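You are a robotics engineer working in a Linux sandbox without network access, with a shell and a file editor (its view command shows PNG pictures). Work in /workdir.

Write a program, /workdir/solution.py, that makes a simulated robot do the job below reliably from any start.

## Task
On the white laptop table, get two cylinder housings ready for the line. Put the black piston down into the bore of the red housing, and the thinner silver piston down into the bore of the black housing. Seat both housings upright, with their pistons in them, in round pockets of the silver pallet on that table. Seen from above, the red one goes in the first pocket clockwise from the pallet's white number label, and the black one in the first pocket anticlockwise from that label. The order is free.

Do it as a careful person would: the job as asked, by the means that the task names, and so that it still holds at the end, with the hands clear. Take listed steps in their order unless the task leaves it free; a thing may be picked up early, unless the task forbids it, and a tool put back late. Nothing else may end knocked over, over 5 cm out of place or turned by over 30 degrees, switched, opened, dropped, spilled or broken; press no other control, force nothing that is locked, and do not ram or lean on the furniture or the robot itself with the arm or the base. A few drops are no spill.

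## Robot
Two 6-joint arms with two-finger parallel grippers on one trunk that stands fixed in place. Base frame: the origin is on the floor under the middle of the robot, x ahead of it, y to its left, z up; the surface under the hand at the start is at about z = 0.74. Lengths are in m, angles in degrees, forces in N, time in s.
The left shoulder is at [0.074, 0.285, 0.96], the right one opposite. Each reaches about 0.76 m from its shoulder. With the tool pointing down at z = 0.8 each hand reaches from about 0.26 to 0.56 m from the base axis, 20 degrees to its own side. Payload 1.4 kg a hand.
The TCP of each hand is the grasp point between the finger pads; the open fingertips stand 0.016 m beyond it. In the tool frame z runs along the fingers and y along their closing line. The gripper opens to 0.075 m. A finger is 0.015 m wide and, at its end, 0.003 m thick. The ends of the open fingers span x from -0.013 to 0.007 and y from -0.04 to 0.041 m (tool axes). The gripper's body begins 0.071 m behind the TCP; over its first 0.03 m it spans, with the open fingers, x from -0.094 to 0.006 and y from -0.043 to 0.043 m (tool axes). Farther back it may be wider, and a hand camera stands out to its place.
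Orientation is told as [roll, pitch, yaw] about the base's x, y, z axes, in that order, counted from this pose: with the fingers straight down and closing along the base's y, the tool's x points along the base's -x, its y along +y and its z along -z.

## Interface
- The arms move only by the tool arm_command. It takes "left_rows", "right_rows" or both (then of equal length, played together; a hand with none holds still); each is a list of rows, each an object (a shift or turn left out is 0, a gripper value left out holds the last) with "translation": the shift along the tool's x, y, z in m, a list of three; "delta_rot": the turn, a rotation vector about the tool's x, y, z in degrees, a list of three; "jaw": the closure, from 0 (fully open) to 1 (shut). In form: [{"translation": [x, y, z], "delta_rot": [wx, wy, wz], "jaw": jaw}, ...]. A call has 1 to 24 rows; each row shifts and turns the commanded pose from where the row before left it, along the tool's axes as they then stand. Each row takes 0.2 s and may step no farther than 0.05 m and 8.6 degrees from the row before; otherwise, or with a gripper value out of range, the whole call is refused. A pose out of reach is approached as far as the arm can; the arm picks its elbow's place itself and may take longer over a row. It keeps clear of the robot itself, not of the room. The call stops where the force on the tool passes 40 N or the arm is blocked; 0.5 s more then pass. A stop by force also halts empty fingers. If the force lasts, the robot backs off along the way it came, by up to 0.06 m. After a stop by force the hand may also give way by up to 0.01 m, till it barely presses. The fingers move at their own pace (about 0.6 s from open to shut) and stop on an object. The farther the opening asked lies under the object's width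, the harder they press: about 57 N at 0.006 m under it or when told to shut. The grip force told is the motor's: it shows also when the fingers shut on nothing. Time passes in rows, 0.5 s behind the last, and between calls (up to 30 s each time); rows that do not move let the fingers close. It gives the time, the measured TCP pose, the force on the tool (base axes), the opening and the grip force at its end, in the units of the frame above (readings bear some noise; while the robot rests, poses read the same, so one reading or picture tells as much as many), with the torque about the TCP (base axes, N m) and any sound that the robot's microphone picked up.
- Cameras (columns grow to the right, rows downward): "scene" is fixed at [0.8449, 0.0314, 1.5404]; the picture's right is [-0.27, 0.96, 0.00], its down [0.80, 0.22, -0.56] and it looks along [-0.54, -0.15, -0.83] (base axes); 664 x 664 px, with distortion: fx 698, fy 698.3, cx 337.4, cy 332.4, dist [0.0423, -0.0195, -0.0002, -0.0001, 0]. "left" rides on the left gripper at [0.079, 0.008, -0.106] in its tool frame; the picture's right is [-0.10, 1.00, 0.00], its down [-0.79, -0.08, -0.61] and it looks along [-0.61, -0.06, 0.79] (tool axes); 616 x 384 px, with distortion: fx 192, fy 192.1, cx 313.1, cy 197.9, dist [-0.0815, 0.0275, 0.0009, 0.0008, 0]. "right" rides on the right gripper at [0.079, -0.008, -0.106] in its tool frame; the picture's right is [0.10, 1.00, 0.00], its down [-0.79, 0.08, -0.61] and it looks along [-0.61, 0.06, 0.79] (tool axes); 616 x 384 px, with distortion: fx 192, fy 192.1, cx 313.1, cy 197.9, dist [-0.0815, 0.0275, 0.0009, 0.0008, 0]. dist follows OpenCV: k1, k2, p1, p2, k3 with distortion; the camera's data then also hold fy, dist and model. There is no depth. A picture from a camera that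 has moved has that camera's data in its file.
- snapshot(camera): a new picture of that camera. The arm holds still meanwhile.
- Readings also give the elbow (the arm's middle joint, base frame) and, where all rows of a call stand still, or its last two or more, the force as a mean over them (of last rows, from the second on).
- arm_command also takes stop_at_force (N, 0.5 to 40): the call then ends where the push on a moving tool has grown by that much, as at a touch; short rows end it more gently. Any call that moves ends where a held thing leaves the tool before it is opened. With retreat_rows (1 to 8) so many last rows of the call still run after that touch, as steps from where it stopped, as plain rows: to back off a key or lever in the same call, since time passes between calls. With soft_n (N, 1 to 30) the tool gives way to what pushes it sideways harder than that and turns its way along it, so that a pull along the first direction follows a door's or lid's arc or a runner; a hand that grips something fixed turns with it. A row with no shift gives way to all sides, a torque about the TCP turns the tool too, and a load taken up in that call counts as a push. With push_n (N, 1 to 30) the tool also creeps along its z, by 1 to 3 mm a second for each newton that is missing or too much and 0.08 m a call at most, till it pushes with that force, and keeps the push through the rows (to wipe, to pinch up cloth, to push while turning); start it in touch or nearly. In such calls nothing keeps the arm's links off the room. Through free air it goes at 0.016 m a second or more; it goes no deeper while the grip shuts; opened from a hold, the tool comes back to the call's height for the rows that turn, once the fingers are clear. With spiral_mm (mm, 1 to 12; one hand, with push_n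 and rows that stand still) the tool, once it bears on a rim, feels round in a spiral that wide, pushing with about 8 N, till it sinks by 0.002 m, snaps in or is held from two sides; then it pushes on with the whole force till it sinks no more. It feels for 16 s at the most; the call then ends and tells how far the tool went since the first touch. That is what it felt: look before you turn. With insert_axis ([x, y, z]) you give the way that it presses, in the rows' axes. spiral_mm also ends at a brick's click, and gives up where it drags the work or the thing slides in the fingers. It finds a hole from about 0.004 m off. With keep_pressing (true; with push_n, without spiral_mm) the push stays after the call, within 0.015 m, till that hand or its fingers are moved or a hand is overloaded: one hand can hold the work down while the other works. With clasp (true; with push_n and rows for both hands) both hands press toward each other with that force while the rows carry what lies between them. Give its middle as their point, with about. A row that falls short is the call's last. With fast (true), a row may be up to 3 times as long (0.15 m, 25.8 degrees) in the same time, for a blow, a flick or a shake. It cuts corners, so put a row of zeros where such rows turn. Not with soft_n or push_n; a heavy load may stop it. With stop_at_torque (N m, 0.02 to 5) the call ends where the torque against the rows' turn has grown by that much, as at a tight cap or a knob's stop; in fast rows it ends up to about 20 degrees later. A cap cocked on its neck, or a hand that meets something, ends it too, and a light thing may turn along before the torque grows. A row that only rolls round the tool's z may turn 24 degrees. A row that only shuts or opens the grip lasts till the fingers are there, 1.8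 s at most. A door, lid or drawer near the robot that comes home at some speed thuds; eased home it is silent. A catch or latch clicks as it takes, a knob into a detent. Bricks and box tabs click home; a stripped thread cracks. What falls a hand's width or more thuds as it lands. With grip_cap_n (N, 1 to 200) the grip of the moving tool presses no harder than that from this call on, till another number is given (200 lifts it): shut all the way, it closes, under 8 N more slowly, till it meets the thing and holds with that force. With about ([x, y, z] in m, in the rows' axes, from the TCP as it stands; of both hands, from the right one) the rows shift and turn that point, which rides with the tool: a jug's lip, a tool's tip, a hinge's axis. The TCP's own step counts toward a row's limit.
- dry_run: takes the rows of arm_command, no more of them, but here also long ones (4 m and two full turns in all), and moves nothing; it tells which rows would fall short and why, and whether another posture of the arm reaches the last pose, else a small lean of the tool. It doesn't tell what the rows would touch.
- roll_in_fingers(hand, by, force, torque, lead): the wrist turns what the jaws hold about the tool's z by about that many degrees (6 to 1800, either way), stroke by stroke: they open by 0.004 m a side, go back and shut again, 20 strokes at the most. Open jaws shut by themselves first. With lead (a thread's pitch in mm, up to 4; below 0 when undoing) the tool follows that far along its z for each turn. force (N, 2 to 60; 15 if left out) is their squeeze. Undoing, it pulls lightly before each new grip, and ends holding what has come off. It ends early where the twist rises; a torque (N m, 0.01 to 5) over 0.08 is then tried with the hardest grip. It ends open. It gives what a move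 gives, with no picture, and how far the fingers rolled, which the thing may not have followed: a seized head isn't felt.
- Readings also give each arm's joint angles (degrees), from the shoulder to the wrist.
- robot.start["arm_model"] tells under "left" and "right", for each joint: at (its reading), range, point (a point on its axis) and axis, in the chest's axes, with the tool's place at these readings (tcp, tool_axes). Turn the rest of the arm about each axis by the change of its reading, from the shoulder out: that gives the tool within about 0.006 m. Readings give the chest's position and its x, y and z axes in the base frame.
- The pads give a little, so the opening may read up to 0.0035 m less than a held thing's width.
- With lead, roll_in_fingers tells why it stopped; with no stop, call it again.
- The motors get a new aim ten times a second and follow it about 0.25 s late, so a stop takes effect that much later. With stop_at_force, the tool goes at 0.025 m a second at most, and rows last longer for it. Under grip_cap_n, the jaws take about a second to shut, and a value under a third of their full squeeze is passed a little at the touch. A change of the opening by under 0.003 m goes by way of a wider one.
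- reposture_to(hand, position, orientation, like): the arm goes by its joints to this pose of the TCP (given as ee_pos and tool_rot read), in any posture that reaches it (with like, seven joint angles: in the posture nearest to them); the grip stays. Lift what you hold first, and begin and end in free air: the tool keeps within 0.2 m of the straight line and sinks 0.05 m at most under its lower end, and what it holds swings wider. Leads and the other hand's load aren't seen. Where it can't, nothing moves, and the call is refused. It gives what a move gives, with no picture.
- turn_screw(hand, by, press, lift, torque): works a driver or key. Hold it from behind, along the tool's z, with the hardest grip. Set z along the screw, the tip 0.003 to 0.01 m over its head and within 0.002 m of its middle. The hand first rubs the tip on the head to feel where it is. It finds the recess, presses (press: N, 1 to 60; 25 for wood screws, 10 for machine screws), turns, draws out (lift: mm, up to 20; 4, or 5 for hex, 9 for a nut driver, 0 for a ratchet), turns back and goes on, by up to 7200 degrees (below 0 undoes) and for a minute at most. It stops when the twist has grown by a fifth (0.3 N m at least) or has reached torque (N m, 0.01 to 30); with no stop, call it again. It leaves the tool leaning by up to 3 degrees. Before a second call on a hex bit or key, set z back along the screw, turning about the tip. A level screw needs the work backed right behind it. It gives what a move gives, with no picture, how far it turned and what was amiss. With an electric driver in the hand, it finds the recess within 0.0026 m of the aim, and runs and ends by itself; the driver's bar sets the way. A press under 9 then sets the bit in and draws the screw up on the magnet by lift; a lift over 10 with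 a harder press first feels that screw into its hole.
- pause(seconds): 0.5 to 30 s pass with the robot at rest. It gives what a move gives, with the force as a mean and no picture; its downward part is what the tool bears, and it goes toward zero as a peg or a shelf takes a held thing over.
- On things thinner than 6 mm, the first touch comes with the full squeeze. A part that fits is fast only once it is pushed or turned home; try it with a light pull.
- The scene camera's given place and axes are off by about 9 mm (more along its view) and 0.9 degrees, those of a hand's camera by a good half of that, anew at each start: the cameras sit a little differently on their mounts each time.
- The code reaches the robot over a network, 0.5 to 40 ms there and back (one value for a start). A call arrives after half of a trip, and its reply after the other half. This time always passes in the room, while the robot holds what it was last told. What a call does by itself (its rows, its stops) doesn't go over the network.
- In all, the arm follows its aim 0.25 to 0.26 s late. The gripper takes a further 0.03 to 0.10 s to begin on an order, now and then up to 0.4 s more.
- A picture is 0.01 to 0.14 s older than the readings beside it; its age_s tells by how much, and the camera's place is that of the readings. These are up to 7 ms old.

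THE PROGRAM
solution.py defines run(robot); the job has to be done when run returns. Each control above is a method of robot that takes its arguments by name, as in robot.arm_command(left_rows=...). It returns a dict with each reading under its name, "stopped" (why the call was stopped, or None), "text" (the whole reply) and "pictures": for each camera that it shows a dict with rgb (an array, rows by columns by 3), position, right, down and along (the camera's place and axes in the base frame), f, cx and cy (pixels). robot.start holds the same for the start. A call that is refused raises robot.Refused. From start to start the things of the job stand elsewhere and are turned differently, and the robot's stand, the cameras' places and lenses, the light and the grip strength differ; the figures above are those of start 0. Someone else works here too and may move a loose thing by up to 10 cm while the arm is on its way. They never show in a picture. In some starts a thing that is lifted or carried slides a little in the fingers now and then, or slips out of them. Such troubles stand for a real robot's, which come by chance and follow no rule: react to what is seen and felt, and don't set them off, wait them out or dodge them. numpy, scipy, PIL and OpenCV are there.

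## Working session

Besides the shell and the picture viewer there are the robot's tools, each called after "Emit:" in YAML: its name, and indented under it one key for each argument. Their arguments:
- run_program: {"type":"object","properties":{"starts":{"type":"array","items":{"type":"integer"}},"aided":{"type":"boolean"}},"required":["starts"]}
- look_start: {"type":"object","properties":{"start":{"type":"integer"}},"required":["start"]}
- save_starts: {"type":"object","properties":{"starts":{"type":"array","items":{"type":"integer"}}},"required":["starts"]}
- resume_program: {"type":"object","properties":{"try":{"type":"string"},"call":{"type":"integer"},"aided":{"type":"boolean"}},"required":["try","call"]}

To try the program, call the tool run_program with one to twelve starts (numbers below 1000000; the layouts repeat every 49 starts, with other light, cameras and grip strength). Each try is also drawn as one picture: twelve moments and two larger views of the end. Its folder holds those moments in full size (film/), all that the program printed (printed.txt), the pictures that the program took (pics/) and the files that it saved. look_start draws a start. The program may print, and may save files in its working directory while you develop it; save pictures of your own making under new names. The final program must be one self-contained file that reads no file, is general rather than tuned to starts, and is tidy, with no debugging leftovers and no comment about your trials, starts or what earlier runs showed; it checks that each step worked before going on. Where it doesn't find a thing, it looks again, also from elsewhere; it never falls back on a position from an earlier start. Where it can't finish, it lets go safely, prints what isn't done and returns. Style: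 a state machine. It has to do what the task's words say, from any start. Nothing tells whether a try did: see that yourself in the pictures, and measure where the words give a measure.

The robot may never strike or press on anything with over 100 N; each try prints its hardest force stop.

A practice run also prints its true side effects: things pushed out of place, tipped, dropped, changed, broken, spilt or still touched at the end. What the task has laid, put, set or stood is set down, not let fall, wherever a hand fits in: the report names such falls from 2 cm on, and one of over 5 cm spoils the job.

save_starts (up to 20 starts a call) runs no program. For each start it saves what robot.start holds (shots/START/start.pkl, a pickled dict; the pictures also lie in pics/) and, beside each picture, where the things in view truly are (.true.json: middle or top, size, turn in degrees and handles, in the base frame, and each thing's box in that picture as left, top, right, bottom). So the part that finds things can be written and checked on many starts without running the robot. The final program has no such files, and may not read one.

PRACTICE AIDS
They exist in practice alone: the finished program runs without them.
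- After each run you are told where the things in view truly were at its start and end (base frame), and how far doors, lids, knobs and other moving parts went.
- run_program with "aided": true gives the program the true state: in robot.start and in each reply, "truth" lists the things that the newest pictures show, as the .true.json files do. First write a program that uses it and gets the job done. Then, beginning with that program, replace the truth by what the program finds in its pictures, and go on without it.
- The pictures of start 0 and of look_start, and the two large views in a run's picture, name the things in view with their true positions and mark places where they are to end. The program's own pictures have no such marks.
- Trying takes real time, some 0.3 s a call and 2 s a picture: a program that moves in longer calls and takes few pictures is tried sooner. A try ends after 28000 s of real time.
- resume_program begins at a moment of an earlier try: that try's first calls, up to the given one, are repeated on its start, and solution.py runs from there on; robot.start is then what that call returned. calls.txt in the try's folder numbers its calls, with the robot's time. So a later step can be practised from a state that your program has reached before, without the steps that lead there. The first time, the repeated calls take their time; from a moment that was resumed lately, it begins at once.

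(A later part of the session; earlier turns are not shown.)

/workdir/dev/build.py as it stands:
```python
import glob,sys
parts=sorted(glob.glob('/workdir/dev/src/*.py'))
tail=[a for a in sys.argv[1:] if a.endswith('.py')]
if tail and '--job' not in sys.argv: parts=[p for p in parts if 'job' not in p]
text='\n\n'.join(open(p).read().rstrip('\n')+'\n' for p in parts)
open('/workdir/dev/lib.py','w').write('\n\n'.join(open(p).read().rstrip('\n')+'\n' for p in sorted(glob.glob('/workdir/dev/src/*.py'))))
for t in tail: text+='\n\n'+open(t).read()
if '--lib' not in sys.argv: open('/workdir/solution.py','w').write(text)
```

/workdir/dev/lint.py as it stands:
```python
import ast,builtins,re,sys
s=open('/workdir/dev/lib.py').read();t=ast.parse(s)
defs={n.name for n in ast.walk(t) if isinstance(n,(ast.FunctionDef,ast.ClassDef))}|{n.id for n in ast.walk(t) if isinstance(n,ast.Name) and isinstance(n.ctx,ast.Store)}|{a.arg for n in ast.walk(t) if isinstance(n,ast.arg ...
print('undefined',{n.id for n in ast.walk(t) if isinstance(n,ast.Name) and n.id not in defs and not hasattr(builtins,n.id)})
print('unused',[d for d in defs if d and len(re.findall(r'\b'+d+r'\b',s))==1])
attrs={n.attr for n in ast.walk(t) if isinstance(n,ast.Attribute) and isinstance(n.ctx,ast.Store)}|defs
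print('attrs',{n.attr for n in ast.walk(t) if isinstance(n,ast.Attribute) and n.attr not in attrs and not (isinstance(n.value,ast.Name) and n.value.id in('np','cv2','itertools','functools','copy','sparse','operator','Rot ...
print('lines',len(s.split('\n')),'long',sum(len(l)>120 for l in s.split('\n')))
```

```bash
cd /workdir; ls dev dev/src; wc -l dev/src/*.py; ls runs | tail -20
```

```text
dev:
bak
brief.sh
build.py
cam.py
cells.pkl
cmds.py
common.py
crop.py
d1.py
d2.py
d3.py
d4.py
d5.py
d6.py
d7.py
dbg.py
dbgf.py
ds.py
e1.py
e2.py
e3.py
e4.py
e5.py
e6.py
ed.py
f1.py
f2.py
f3.py
f4.py
f5.py
f6.py
f7.py
false0.pkl
false1.pkl
finger.npy
fingfit.pkl
fit0.py
flow.sh
force.py
force2.py
g1.py
g10.py
g11.py
g12.py
g13.py
g14.py
g15.py
g16.py
g2.py
g3.py
g4.py
g5.py
g6.py
g7.py
g8.py
g9.py
h1.py
h2.py
h3.py
h4.py
hs.py
k1.py
kin.py
l1.py
l2.py
l3.py
lay.py
lib.py
lidm.py
lidtest.py
lint.py
lp1.py
lp2.py
lp3.py
lp4.py
mounts.pkl
moves.py
mv.py
n1.py
n2.py
n3.py
nobent.py
o0.txt
o1.txt
p1.py
p2.py
p3.py
p4.py
palavg.npy
palavg.py
pl.py
plot.py
ps.py
ps2.py
ps3.py
push.py
q1.py
q10.py
q11.py
q12.py
q13.py
q14.py
q2.py
q3.py
q4.py
q5.py
q6.py
q7.pkl
q7.py
q8.py
q9.py
r1.py
r2.py
r3.py
r4.py
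r5.py
r6.py
reach.py
seg.sh
shove.py
sim.py
slides.sh
sp0.py
sp1.py
sp2.py
sp3.py
sp4.py
sp5.py
sp6.py
sp7.py
sp8.py
sq.py
sq2.py
sq3.py
sq4.py
src
st.py
summ.py
sv.py
t1.py
t2.py
t3.py
t4.py
t5.py
tt.py
u1.py
u2.py
u3.py
u4.py
u5.py
v1.py
v2.py
v3.py
viz.py
w1.py
w2.py
w3.py
w4.py
x1.py
x2.py
x3.py
x4.py
x5.py
x6.py
xlib.py

dev/src:
00_head.py
10_kinematics.py
20_edges.py
30_shapes.py
40_arm.py
50_find.py
55_world.py
60_plan.py
65_watch.py
70_job.py
   113 dev/src/00_head.py
    77 dev/src/10_kinematics.py
   188 dev/src/20_edges.py
   293 dev/src/30_shapes.py
   208 dev/src/40_arm.py
   173 dev/src/50_find.py
   128 dev/src/55_world.py
   405 dev/src/60_plan.py
   207 dev/src/65_watch.py
   598 dev/src/70_job.py
  2390 total
037_start223
037_start224
037_start225
037_start226
037_start227
037_start228
037_start229
037_start230
038_start229
038_start231
038_start232
038_start233
038_start235
038_start236
038_start237
038_start238
038_start239
038_start240
038_start242
038_start243
```

```bash
cd /workdir/dev; cat src/70_job.py
```

```text
# ---------------------------------------------------------------- the job

JOB = (RED_HOUSING, BLACK_HOUSING, BLACK_PISTON, SILVER_PISTON)
PARKED = np.array([30, -25, 95, 70, 0, 0]) * DEG
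# The distance, lean and roll of each look at the pallet.
CALIBRATION_LOOKS = ((0.27, 0, 0), (0.21, 25, 30), (0.17, 5, -20), (0.24, 35, -30), (0.2, -10, 40), (0.3, 15, 0))
# Places in the cell's frame; the views of them together cover the table.
LOOKOUTS = np.array([(110, 80), (-20, -70), (-130, -90), (300, 40), (120, 300), (310, 260), (260, -200),
                     (-120, 330)]) * MM
SEEK = {FAR: 25 * MM, NEAR: 8 * MM, AT_PART: 4 * MM}                 # how far around a part is sought from each stop
HOVER = np.array([0, 20 * MM, 0])
# Where a part's foot is when it has landed well: least and most ahead, most above.
LANDED = {"housing": (-16 * MM, 0, 6.5 * MM), "piston": (-11 * MM, -1 * MM, 2.5 * MM)}
IN_BORE = -4 * MM                                                    # how far a piston's foot must sink from there
AT_FAR_WALL = {1: 2 * MM, -1: -1.5 * MM}                             # how far ahead it then reads, going out or in
INSPECTIONS = ((20, 0), (40, 0), (20, 45), (20, -45))                # lean, and bearing aside
IN_PLANE = (SWING, WRIST_YAW, ROLL)                                  # the joints that rest during a slide
LID_TIPPED, LID_TOLERANCE = 78 * DEG, 4 * DEG                        # tipped so, the laptop's lid overhangs no part
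VISITS_A_PART = {"choose": 24, "search": 36, "examine": 10, "grip": 8, "recover": 8, None: 16}
MOST_STATES = 600
TROUBLES = (Interrupted, ValueError, cv2.error)                      # a move cut short, or a fit that breaks down


class Job:
    """The state machine: each state is a method that returns the next state, or None at the end."""

    def __init__(self, robot):
        self.robot, self.world = robot, World()
        self.arms = [Arm(robot, side) for side in ("right", "left")]
        self.scene_pose = None
        self.part = self.grasp = self.hold = self.step = None
        self.visits, self.outlooks = Counter(), Counter()
        self.examined, self.confirmed, self.given_up = {}, set(), set()
        self.way_out = []
        self.margin = 20 * MM
        self.tried_at = None                        # where the pallet stood when the held part failed to go in
        self.lid_home = self.lid_goal = None        # the angles at which the laptop's lid was found and is wished

    def run(self):
        state = self.survey
        for _ in range(MOST_STATES):
            name = state.__name__
            self.visits[name, self.part] += 1
            too_often = self.visits[name, self.part] > VISITS_A_PART.get(name, VISITS_A_PART[None])
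            if too_often and self.part not in self.given_up:
                state = self.give_up
            try:
                state = state()
            except TROUBLES as reason:
                print(f"{name}: {reason}")
                state = self.recover
            if state is None:
                break
        self.finish()

    # ------------------------------------------------------------ means that the states share

    @property
    def planner(self):
        return Planner(self.arm, self.world)

    @property
    def observer(self):
        return Observer(self.arm, self.world)

    @property
    def load(self):
        return np.zeros((0, 4)) if self.hold is None else load_spheres(self.part, self.hold)

    @property
    def held(self):
        return [] if self.hold is None else [(self.part, self.arm.tool @ self.hold)]

    @property
    def detour(self):
        """What it costs to set the part down for a new grip; more with each time."""
        return DETOUR_COST * (1 + self.visits["put_aside", self.part])

    @property
    def progress(self):
        """How far ahead of and above its hole the held part's foot is."""
        return self.step.progress((self.arm.tool @ self.hold)[:3, 3], self.planner.entry(self.part))

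    def has_part(self):
        return -4.5 * MM < self.arm.width - self.part.grip_width < 3 * MM

    @property
    def well_known(self):
        """Whether this arm has examined the part where it now stands."""
        return self.examined.get(self.part) is self.arm

    @property
    def lid_to_swing(self):
        """Whether the laptop's lid is not as it is wished, and there are tries left."""
        amiss = self.lid_goal is not None and abs(self.world.laptop.angle - self.lid_goal) > LID_TOLERANCE
        return amiss and self.visits["sight_lid", self.part] < 6

    def go(self, goal):
        """Travel to a posture round all that is in the way; if the arm is stopped, the way out leads a little back."""
        arm = self.arm
        postures = self.planner.way(goal, self.margin if arm.calibrated else 45 * MM, self.load)
        if postures is None:
            arm.stopped_at.append(goal)
            raise Interrupted("no clear way")
        try:
            arm.travel(postures, 0.6)
        except Interrupted:
            reached = length(postures - arm.joints).argmin()
            self.way_out = [tool_pose(arm.base, posture) for posture in postures[:reached][::-1][:2]]
            raise

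    def go_to_see(self, place, distance, lean, roll=0.0, side=0.0):
        """Take the hand's camera to where it sees a place; whether there is such a posture."""
        margin = self.margin if self.arm.calibrated else 45 * MM
        posture = self.planner.viewpoint(place, distance, lean, roll, side, margin, self.load)
        if posture is not None:
            self.go(posture)
        return posture is not None

    def withdraw(self):
        """Take the hand back out the way it came in."""
        while self.way_out:
            self.arm.move(self.way_out.pop(0), 0.4)

    def back_off(self):
        """Withdraw the hand, and move it a little up, or up and in toward the shoulder, if it is more at ease there."""
        arm = self.arm
        self.withdraw()
        inward, up = np.array([(0, 0), (0, 20), (12, 20), (25, 20), (25, 0)]).T * MM
        tools = shifted(arm.tool, np.outer(up, Z) - np.outer(inward, heading(arm.joints[SWING])))
        costs = self.planner.strain(solve_joints(arm.base, tools), arm.width, (self.margin,) * 2, load=self.load)
        arm.move(tools[np.argmin(costs + 40 * inward)], in_air=False)
        arm.anchor()

    def park(self):
        self.go(parked(self.arm) + self.arm.offsets[:6])

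    def change_to(self, arm):
        if arm is not self.arm:
            self.park()
            self.arm = arm

    def change_to_nearer(self, place):
        usable = [arm for arm in self.arms if arm is self.arm or (arm.calibrated and self.hold is None)]
        self.change_to(min(usable, key=lambda arm: length(place - arm.base) + 0.1 * (arm is not self.arm)))

    def scene_view(self):
        picture = self.robot.snapshot(camera="scene")["pictures"]["scene"]
        return View(picture, camera_pose(picture) if self.scene_pose is None else self.scene_pose)

    def next_outlook(self, thing, place):
        """One more view in which to seek a thing, each time from somewhere else.

        With it come the middle and half the size of the square to search, and the least merit of a find.
        """
        rounds, number = divmod(self.outlooks[thing], 3 + len(LOOKOUTS))
        self.outlooks[thing] += 1
        if number == 2 or (number < 2 and place is None):
            self.park()
            return self.scene_view(), carry(self.world.cell, Cell.work_middle), 0.45, POSSIBLE
        if number > 2:
            place = carry(self.world.cell, [*LOOKOUTS[number - 3], 0.01])
        if number > 0:
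            self.change_to_nearer(place)
            self.go_to_see(place, 0.22, (10 + 15 * rounds) * DEG)
        return self.arm.look().without(self.held), place, 0.14, LIKELY if rounds else SURE

    def slide_tool(self, step):
        """The tool's pose for a step of the slide, but not so deep that the fingertips enter the hole."""
        ahead, up, share = step
        deepest = max(finger_height(self.hold) - 2 * MM, 7.5 * MM)
        return self.step.tool(self.hold, self.planner.entry(self.part), (ahead, max(up, -deepest), share))

    def press(self, steps, pace):
        """Play steps of the slide; the progress that it has then made."""
        self.arm.travel([self.arm.posture(self.slide_tool(step)) for step in steps], pace, IN_PLANE, in_air=False)
        return self.progress

    def leave(self, state):
        """Lift the held part well clear of its hole before going on to a state."""
        self.arm.rise(max(30 * MM - self.progress[1], 5 * MM))
        return state

    def note_loose(self, pose):
        """Note that the part has left the hand, and where it is."""
        self.world.parts[self.part], self.hold = pose, None
        self.confirmed.clear()

    def note_placed(self):
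        """Note that the part should now be in its place, which is still to be seen."""
        self.note_loose(self.world.seat(self.part))
        self.world.placed.add(self.part)

    # ------------------------------------------------------------ the states

    def survey(self):
        """Draw both arms back, then find the furniture, the pallet and the parts in the scene camera's picture."""
        for arm in self.arms:
            arm.travel([parked(arm)], 0.8, in_air=False)
            arm.anchor()
        view = self.scene_view()
        fit = search_cell(view)
        if fit.support < 0.28:
            return self.survey
        middle = fit.pose @ frame(Cell.work_middle)
        self.world.cell = levelled(middle, TABLE_Z) @ frame(-Cell.work_middle)
        self.scene_pose = view.pose = levelled(middle, TABLE_Z) @ inverse(middle) @ view.pose
        centre = carry(self.world.cell, Cell.work_middle)
        fit = search_pallet(view, centre, 0.4)
        if fit.support > PALLET_SUPPORT:
            self.world.move_pallet(fit.pose)
        for least, part in itertools.product((SURE, POSSIBLE), PARTS):
            if part not in self.world.parts:
                discover(view, self.world, part, centre, 0.4, least)
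        return self.choose

    def choose(self):
        """Take up the next part that can be taken: housings first, found before unfound, the farther pocket first."""
        world = self.world
        if world.pallet is None:
            return self.find_pallet
        waiting = [part for part in JOB if part not in world.placed | self.given_up
                   and (part.kind == "housing" or world.housing_for[part] in world.placed)]
        waiting.sort(key=lambda part: (part.kind, part not in world.parts,
                                       -length(world.seat(part)[:2, 3] - self.arm.base[:2])))
        unchecked = [part for part in JOB[::-1] if part in world.placed - self.confirmed - self.given_up
                     and world.housing_for.get(part, part) in world.placed]
        if not waiting and not unchecked:
            self.part, self.lid_goal = None, self.lid_home
        if self.lid_to_swing:
            return self.sight_lid
        if not waiting:
            self.part = unchecked[0] if unchecked else None
            return self.inspect if unchecked else None
        for part in waiting:
            self.part = part
            state = self.plan_grasp() if part in world.parts else self.search
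            if state:
                break
        return (state or self.search) if self.arm.calibrated else self.calibrate

    def plan_grasp(self):
        """Plan the grasp, with the other arm if that does much better; the state that follows, if there is one."""
        world, part = self.world, self.part
        other, = (arm for arm in self.arms if arm is not self.arm)
        by_lid = self.lid_goal is None and world.lid_zone().distance(world.parts[part][:3, 3]) < 40 * MM
        bent_too = self.well_known and not by_lid
        self.grasp = self.planner.grasp(part, self.detour, bent_too)
        if self.grasp.cost > 4:
            grasp = Planner(other, world).grasp(part, self.detour, bent_too and self.grasp.cost == np.inf)
            if grasp.cost + 2 < self.grasp.cost:
                self.change_to(other)
                self.grasp = grasp
        lying = part.kind == "housing" and abs(world.parts[part][2, 2]) < 0.7
        end_in_doubt = lying and part not in world.ends_told and self.visits["examine", part] < 4
        if end_in_doubt or (self.grasp.cost > HARD_GRASP and not self.well_known):
            return self.examine
        if by_lid and (self.grasp.cost > RISKY_GRASP or len(world.failed_grips[part]) > 1):
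            return self.tip_lid
        return self.approach if np.isfinite(self.grasp.cost) else None

    def calibrate(self):
        """Learn how the camera sits on the hand from the fingers, and the joints' offsets from views of the pallet."""
        arm, pallet, mounted, looks = self.arm, self.world.pallet, False, 0
        arm.set_opening(FULL_OPEN)
        for distance, lean, roll in CALIBRATION_LOOKS:
            if not self.go_to_see(pallet[:3, 3], distance, lean * DEG, roll * DEG):
                continue
            view = arm.look()
            mounted = mounted or arm.find_mount(view)
            fit = search_pallet(view.without(self.world.on_pallet().items()), pallet[:3, 3], 0.06)
            if mounted and fit.support > PALLET_SUPPORT:
                arm.correct(view, fit, pallet, WHOLE_POSE, PALLET_NOISE)
                looks += 1
            if looks == 3:
                arm.keep_calibration()
                return self.choose
        self.outlooks[Pallet] = 2
        return self.find_pallet

    def find_pallet(self):
        """Look once more for the pallet, which is not where it was thought to be."""
        pallet = self.world.pallet
        self.outlooks[Pallet] = max(self.outlooks[Pallet], 1)
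        view, centre, half, _ = self.next_outlook(Pallet, None if pallet is None else pallet[:3, 3])
        fit = search_pallet(view, centre, half)
        if fit.support < PALLET_SUPPORT:
            return self.find_pallet
        self.world.move_pallet(fit.pose)
        self.outlooks[Pallet] = 0
        if self.hold is None:
            return self.choose
        return self.carry if self.visits["find_pallet", self.part] % 3 else self.put_aside

    def search(self):
        """Look once more for a part that is not where it was thought to be."""
        self.examined.pop(self.part, None)
        if self.outlooks[self.part] == 3 + len(LOOKOUTS):
            if self.lid_goal is None and self.arm.calibrated:
                return self.tip_lid
            self.world.false_finds[self.part].clear()
        pose = self.world.parts.get(self.part)
        view, centre, half, least = self.next_outlook(self.part, None if pose is None else self.part.middle(pose))
        return self.choose if discover(view, self.world, self.part, centre, half, least) else self.search

    def missed(self):
        """Note that the part is not where it was thought to be, and draw back to search for it."""
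        self.world.false_finds[self.part].append(self.part.middle(self.world.parts[self.part]))
        self.withdraw()
        return self.search

    def failed(self):
        """Note that the grasp has failed and draw back to examine the part; if it keeps failing, to search anew."""
        failures = self.world.failed_grips[self.part]
        failures.append(self.grasp.axes)
        self.withdraw()
        return self.examine if len(failures) % 4 else self.missed()

    def examine(self):
        """Look at a part that is hard to take, and at what stands round it; at a lying one, along its axis."""
        part, pose = self.part, self.world.parts[self.part]
        middle, lying = part.middle(pose), abs(pose[2, 2]) < 0.7
        along = (bearing(pose[:3, 2]) - bearing(middle - self.arm.base) + 90 * DEG) % np.pi - 90 * DEG
        lean = min(28 + 7 * self.visits["examine", part], 50) if lying else 10
        self.go_to_see(middle, 0.18, lean * DEG, side=lying * along)
        view = self.arm.look()
        if not self.observer.part(view, part, SEEK[FAR], anew=True):
            return self.missed()
        self.observer.neighbours(view, part)
        self.observer.laptop(view)
        self.examined[part] = self.arm
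        return self.choose

    def approach(self):
        """Bring the open fingers round the part, looking at it again from each stop."""
        arm, part, parts = self.arm, self.part, self.world.parts
        planned = parts[part]
        arm.set_opening(OPENING[part.kind])
        self.go(arm.posture(self.grasp.tool(part, planned, FAR)))
        for stop, half in SEEK.items():
            if stop != FAR:
                self.way_out = [self.grasp.tool(part, parts[part], earlier) for earlier in reversed(range(stop))]
                arm.move(self.grasp.tool(part, parts[part], stop))
            view = arm.look()
            seen = self.observer.part(view, part, half, stop == FAR, PLACE if self.well_known else HEIGHT)
            if seen is False and stop == FAR and not self.well_known:
                return self.missed()
            trusted = self.well_known and self.visits["examine", part] >= 3
            if not (seen or trusted or (seen is None and stop != FAR)):
                return self.failed()
            if stop == FAR:
                self.observer.neighbours(view, part)
                if not self.planner.still_suits(self.grasp, part, planned):
                    self.examined.pop(part, None)
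                    return self.choose
                arm.home_in(self.grasp.tool(part, parts[part], FAR), (4 if self.well_known else 8) * MM)
        arm.home_in(self.grasp.tool(part, parts[part]), 2.5 * MM)
        return self.grip

    def grip(self):
        """Close the fingers; their opening tells whether they have the part."""
        arm, part = self.arm, self.part
        self.examined.pop(part, None)
        self.world.handled.add(part)
        arm.set_opening(0)
        if not self.has_part():
            arm.set_opening(OPENING[part.kind])
            return self.failed()
        self.hold = squared_up(part, inverse(arm.tool) @ self.world.parts.pop(part))
        self.outlooks[part], self.tried_at = 0, None
        return self.lift

    def lift(self):
        self.withdraw()
        self.hold = self.observer.hold(self.arm.look(), self.part, self.hold)
        return self.carry

    def carry(self):
        """Take the part to just over its place, if it can be slid in as it is held."""
        if not self.has_part():
            return self.recover
        self.step = self.planner.onward(self.part, self.hold, self.detour)
        if not isinstance(self.step, Slide):
            return self.put_aside
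        self.go(self.arm.posture(self.slide_tool(SLIDES[self.part.kind][0] + HOVER)))
        return self.align

    def align(self):
        """Come down to the start of the slide, looking at the held part and at its hole in the same pictures."""
        arm, part, first = self.arm, self.part, SLIDES[self.part.kind][0]
        for step in (first + HOVER, first):
            before = self.slide_tool(step)
            arm.home_in(before, 4 * MM)
            if not self.has_part():
                return self.recover
            view = arm.look()
            self.hold = self.observer.hold(view, part, self.hold)
            if not self.observer.pallet(view, self.held):
                return self.leave(self.find_pallet)
            if self.tried_at is not None and length(self.world.pallet[:3, 3] - self.tried_at) > 6 * MM:
                return self.leave(self.put_aside)       # held as it is, the part pushes the pallet along
            if part.kind == "piston" and not self.observer.housing(view, self.world.housing_for[part], self.held):
                self.world.placed.discard(self.world.housing_for[part])
                return self.leave(self.put_aside)
            change = twist_between(before, self.slide_tool(step))
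            if length(change[:3]) > 10 * MM or length(change[3:]) > 7 * DEG:
                return self.leave(self.carry)
        arm.home_in(self.slide_tool(first), 3 * MM)
        arm.nudge(self.hold[:3, 3], self.planner.entry(part), heading(self.step.plane + 90 * DEG))
        return self.land

    def land(self):
        """Lower the tilted part till it bears on the near rim of its hole."""
        least, most, highest = LANDED[self.part.kind]
        for deeper in (0, 3 * MM, 6 * MM):
            ahead, above = self.press([SLIDES[self.part.kind][1] - [0, deeper, 0]], 0.1)
            if above < highest:
                return self.slide if least < ahead < most or above < highest - 3.5 * MM else self.leave(self.align)
        return self.leave(self.align)

    def slide(self):
        """Slide the part into its hole and set it straight; a piston must then have sunk into the bore."""
        part = self.part
        *_, middle, far_wall, home = SLIDES[part.kind]
        inside = IN_BORE + np.clip(self.progress[1], -3 * MM, 0)
        for farther in np.outer([0, 4 * MM, 8 * MM], X):
            ahead, above = self.press([far_wall + farther] if farther.any() else [middle, far_wall], 0.06)
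            if above < inside or ahead > AT_FAR_WALL[np.sign(self.step.tilt)]:
                break
        _, at_home = self.press([home + farther], 0.2)
        sunk = min(above, at_home) < inside and at_home < inside + 1.5 * MM
        if not self.has_part():
            return self.recover
        if part.kind == "piston" and not sunk:
            self.tried_at = self.world.pallet[:3, 3]
            return self.leave(self.align if self.visits["slide", part] % 3 else self.put_aside)
        return self.release

    def release(self):
        """Let go of the part in its hole and lift the hand off it."""
        arm, opening = self.arm, RELEASE[self.part.kind]
        arm.set_opening(opening)
        self.note_placed()
        for _ in range(3):
            if self.part.kind == "piston" and arm.width < opening - 0.3 * MM:
                arm.set_opening(arm.width - MM)     # the fingertips are in the bore and would lift the housing
                arm.rise(6 * MM)
                arm.set_opening(opening)
        arm.rise(35 * MM)
        return self.inspect

    def inspect(self):
        """Look at the part's pocket: the housing must be down in it, and the piston down in the housing."""
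        world, part = self.world, self.part
        housing = world.housing_for.get(part, part)
        seating, piston_down = 0, part == housing
        for lean, side in INSPECTIONS:
            self.go_to_see(carry(world.seat(housing), 0.5 * housing.height * Z), 0.15, lean * DEG, side=side * DEG)
            view = self.arm.look()
            if not self.observer.pallet(view):
                return self.find_pallet
            score, elsewhere = self.observer.seating(view, housing)
            seating += score
            facing = right_way_up(view, housing, world.seat(housing))
            if part == housing and score > 0 and facing is not None and facing[2, 2] < 0:
                seating, elsewhere = -1, facing
            if seating > 0.25 and self.observer.housing(view, housing):
                piston_down = piston_down or self.observer.piston_seated(view, part)
                if piston_down:
                    self.confirmed |= {part, housing}
                    return self.choose
            if seating < -0.7:
                break
        astray = part if seating > 0.25 else housing
        print(f"the {astray} is not seated")
        world.placed.discard(astray)
        if astray != part:
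            world.parts.pop(part, None)
        if astray == housing and elsewhere is not None:
            world.parts[housing] = elsewhere
            return self.choose
        self.part = astray
        return self.search

    def put_aside(self):
        """Set the held part down on the table, where it can be gripped anew."""
        arm, part = self.arm, self.part
        down = self.planner.set_down(part, self.hold)
        if down is None:
            raise Interrupted("no room on the table")
        tool = down.pose @ inverse(self.hold)
        self.go(arm.posture(shifted(tool, 40 * MM * Z)))
        arm.move(shifted(tool, 20 * MM * Z))
        arm.move(shifted(tool, -5 * MM * Z), 0.12, in_air=False)
        axis = Z if tilt_of(down.pose) < 45 * DEG else down.pose[:3, 2]
        arm.set_opening(OPENING[part.kind])
        self.note_loose(part.resting(part.middle(down.pose), axis, TABLE_Z))
        arm.rise(35 * MM)
        return self.choose

    def tip_lid(self):
        """For a part that the laptop's lid shields or may hide: have the lid tipped forward, if it can be put back."""
        self.change_to_nearer(self.world.screen_at(0.12))
        angle = self.world.laptop.angle
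        both_ways = self.planner.stroke(angle, LID_TIPPED) and self.planner.stroke(LID_TIPPED, angle)
        self.lid_goal = LID_TIPPED if both_ways else angle
        self.outlooks[self.part] = 0
        self.world.failed_grips.clear()
        self.examined.clear()
        return self.choose

    def sight_lid(self):
        """Look at the laptop's screen, to learn whether the lid stands as is wished."""
        self.change_to_nearer(self.world.screen_at(0.12))
        for along, lean in ((0.12, 50), (0.06, 40), (0.18, 45)):
            self.go_to_see(self.world.screen_at(along), 0.26, lean * DEG)
            if self.observer.lid(self.arm.look()):
                self.lid_home = self.lid_home or self.world.laptop.angle
                return self.swing_lid if self.lid_to_swing else self.choose
        return self.choose

    def swing_lid(self):
        """Put the open fingers astride the top of the laptop's lid and swing it, as far as the arm's readings say."""
        arm, cell, start, goal = self.arm, self.world.cell, self.world.laptop.angle, self.lid_goal
        stroke, way = self.planner.stroke(start, goal), np.sign(goal - start)
        if stroke is None:
            return self.choose
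        aim = start - way * LID_PLAY
        arm.set_opening(FULL_OPEN)
        self.go(arm.posture(stroke.tool(cell, aim, STAND_OFFS[FAR])))
        try:
            arm.move(stroke.tool(cell, aim))
            for _ in range(4):
                missing = goal - stroke.angle(cell, arm.tool)
                if way * missing < DEG:
                    break
                aims = np.linspace(aim, aim + missing, int(abs(missing) / (3 * DEG)) + 2)
                arm.travel([arm.posture(stroke.tool(cell, aim)) for aim in aims[1:]], 0.2, in_air=False)
                aim = aims[-1]
        finally:
            reached = start + way * max(way * (stroke.angle(cell, arm.tool) - start), 0)
            self.world.laptop = Laptop(reached)
            self.way_out = [stroke.tool(cell, reached - way * LID_PLAY, clear) for clear in (0, STAND_OFFS[FAR])]
        self.withdraw()
        return self.sight_lid

    def recover(self):
        """After a move that ended early: see whether the part is still held, draw back and keep farther off things."""
        arm, part = self.arm, self.part
        if self.world.cell is None:
            return self.survey
        with contextlib.suppress(Interrupted):
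            arm.anchor()
        if self.hold is not None and not self.has_part():
            print(f"the {part} has slipped out")
            place = part.middle(arm.tool @ self.hold)
            if length((place - self.world.seat(part)[:3, 3])[:2]) < 20 * MM:
                self.note_placed()
            else:
                self.note_loose(part.resting(place, Z, self.world.floor_at(place) or TABLE_Z))
            self.back_off()
            return self.inspect if part in self.world.placed else self.search
        if self.hold is None and self.way_out and part in JOB:
            arm.set_opening(max(OPENING[part.kind], arm.width))
        self.margin = min(self.margin + 5 * MM, 35 * MM)
        self.back_off()
        return self.choose if self.hold is None else self.carry

    def give_up(self):
        """Leave the part, on the table if it is in the hand, and go on with the others."""
        self.given_up.add(self.part)
        if self.world.pallet is None or self.part is None:
            return None
        return self.choose if self.hold is None else self.put_aside

    def finish(self):
        """Let go of what is still held, draw the arm back and say what is not done."""
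        for action in [self.put_aside] * (self.hold is not None) + [self.park] * (self.world.cell is not None):
            try:
                action()
            except TROUBLES as reason:
                print(f"{action.__name__}: {reason}")
        for part in JOB:
            if part not in self.world.placed:
                print(f"Not done: the {part} is not in its place.")
        if self.lid_home and abs(self.world.laptop.angle - self.lid_home) > LID_TOLERANCE:
            print("Not done: the laptop's lid is not back as it was.")
        if self.world.placed.issuperset(JOB):
            print("Done: both housings are in their pockets, each with its piston.")


def parked(arm):
    return PARKED * [np.sign(arm.shoulder[1]), 1, 1, 1, 1, 1]


def run(robot):
    Job(robot).run()
```

```bash
cd /workdir/dev; python build.py; python lint.py; grep -n "truth\|open(\|pickle\|imwrite" ../solution.py | head; wc -l ../solution.py; cp ../solution.py bak/solution_clean_038.py
```

```text
undefined set()
unused ['__str__']
attrs {'clip', 'uniform', 'append', 'reduce', 'discard', 'reshape', 'suppress', 'tolist', 'arm_command', 'astype', 'get', 'inv', 'items', 'as_euler', 'argmax', 'argmin', 'intersection', 'choice', 'as_rotvec', 'any', 'issuperset', 'default_rng', 'norm', 'svd', 'min', 'sort', 'snapshot', 'flat', 'T', 'normal', 'swapaxes', 'Refused', 'add', 'lstsq', 'pop', '__name__', 'max', 'as_matrix', 'ravel', 'sum', 'mean', 'solve', 'reposture_to'}
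lines 2409 long 0
861:    def correct(self, view, fit, truth, known, noise):
870:        self.offsets = self.offsets + gain @ twist_between(fit.pose, truth)[known]
2408 ../solution.py
```

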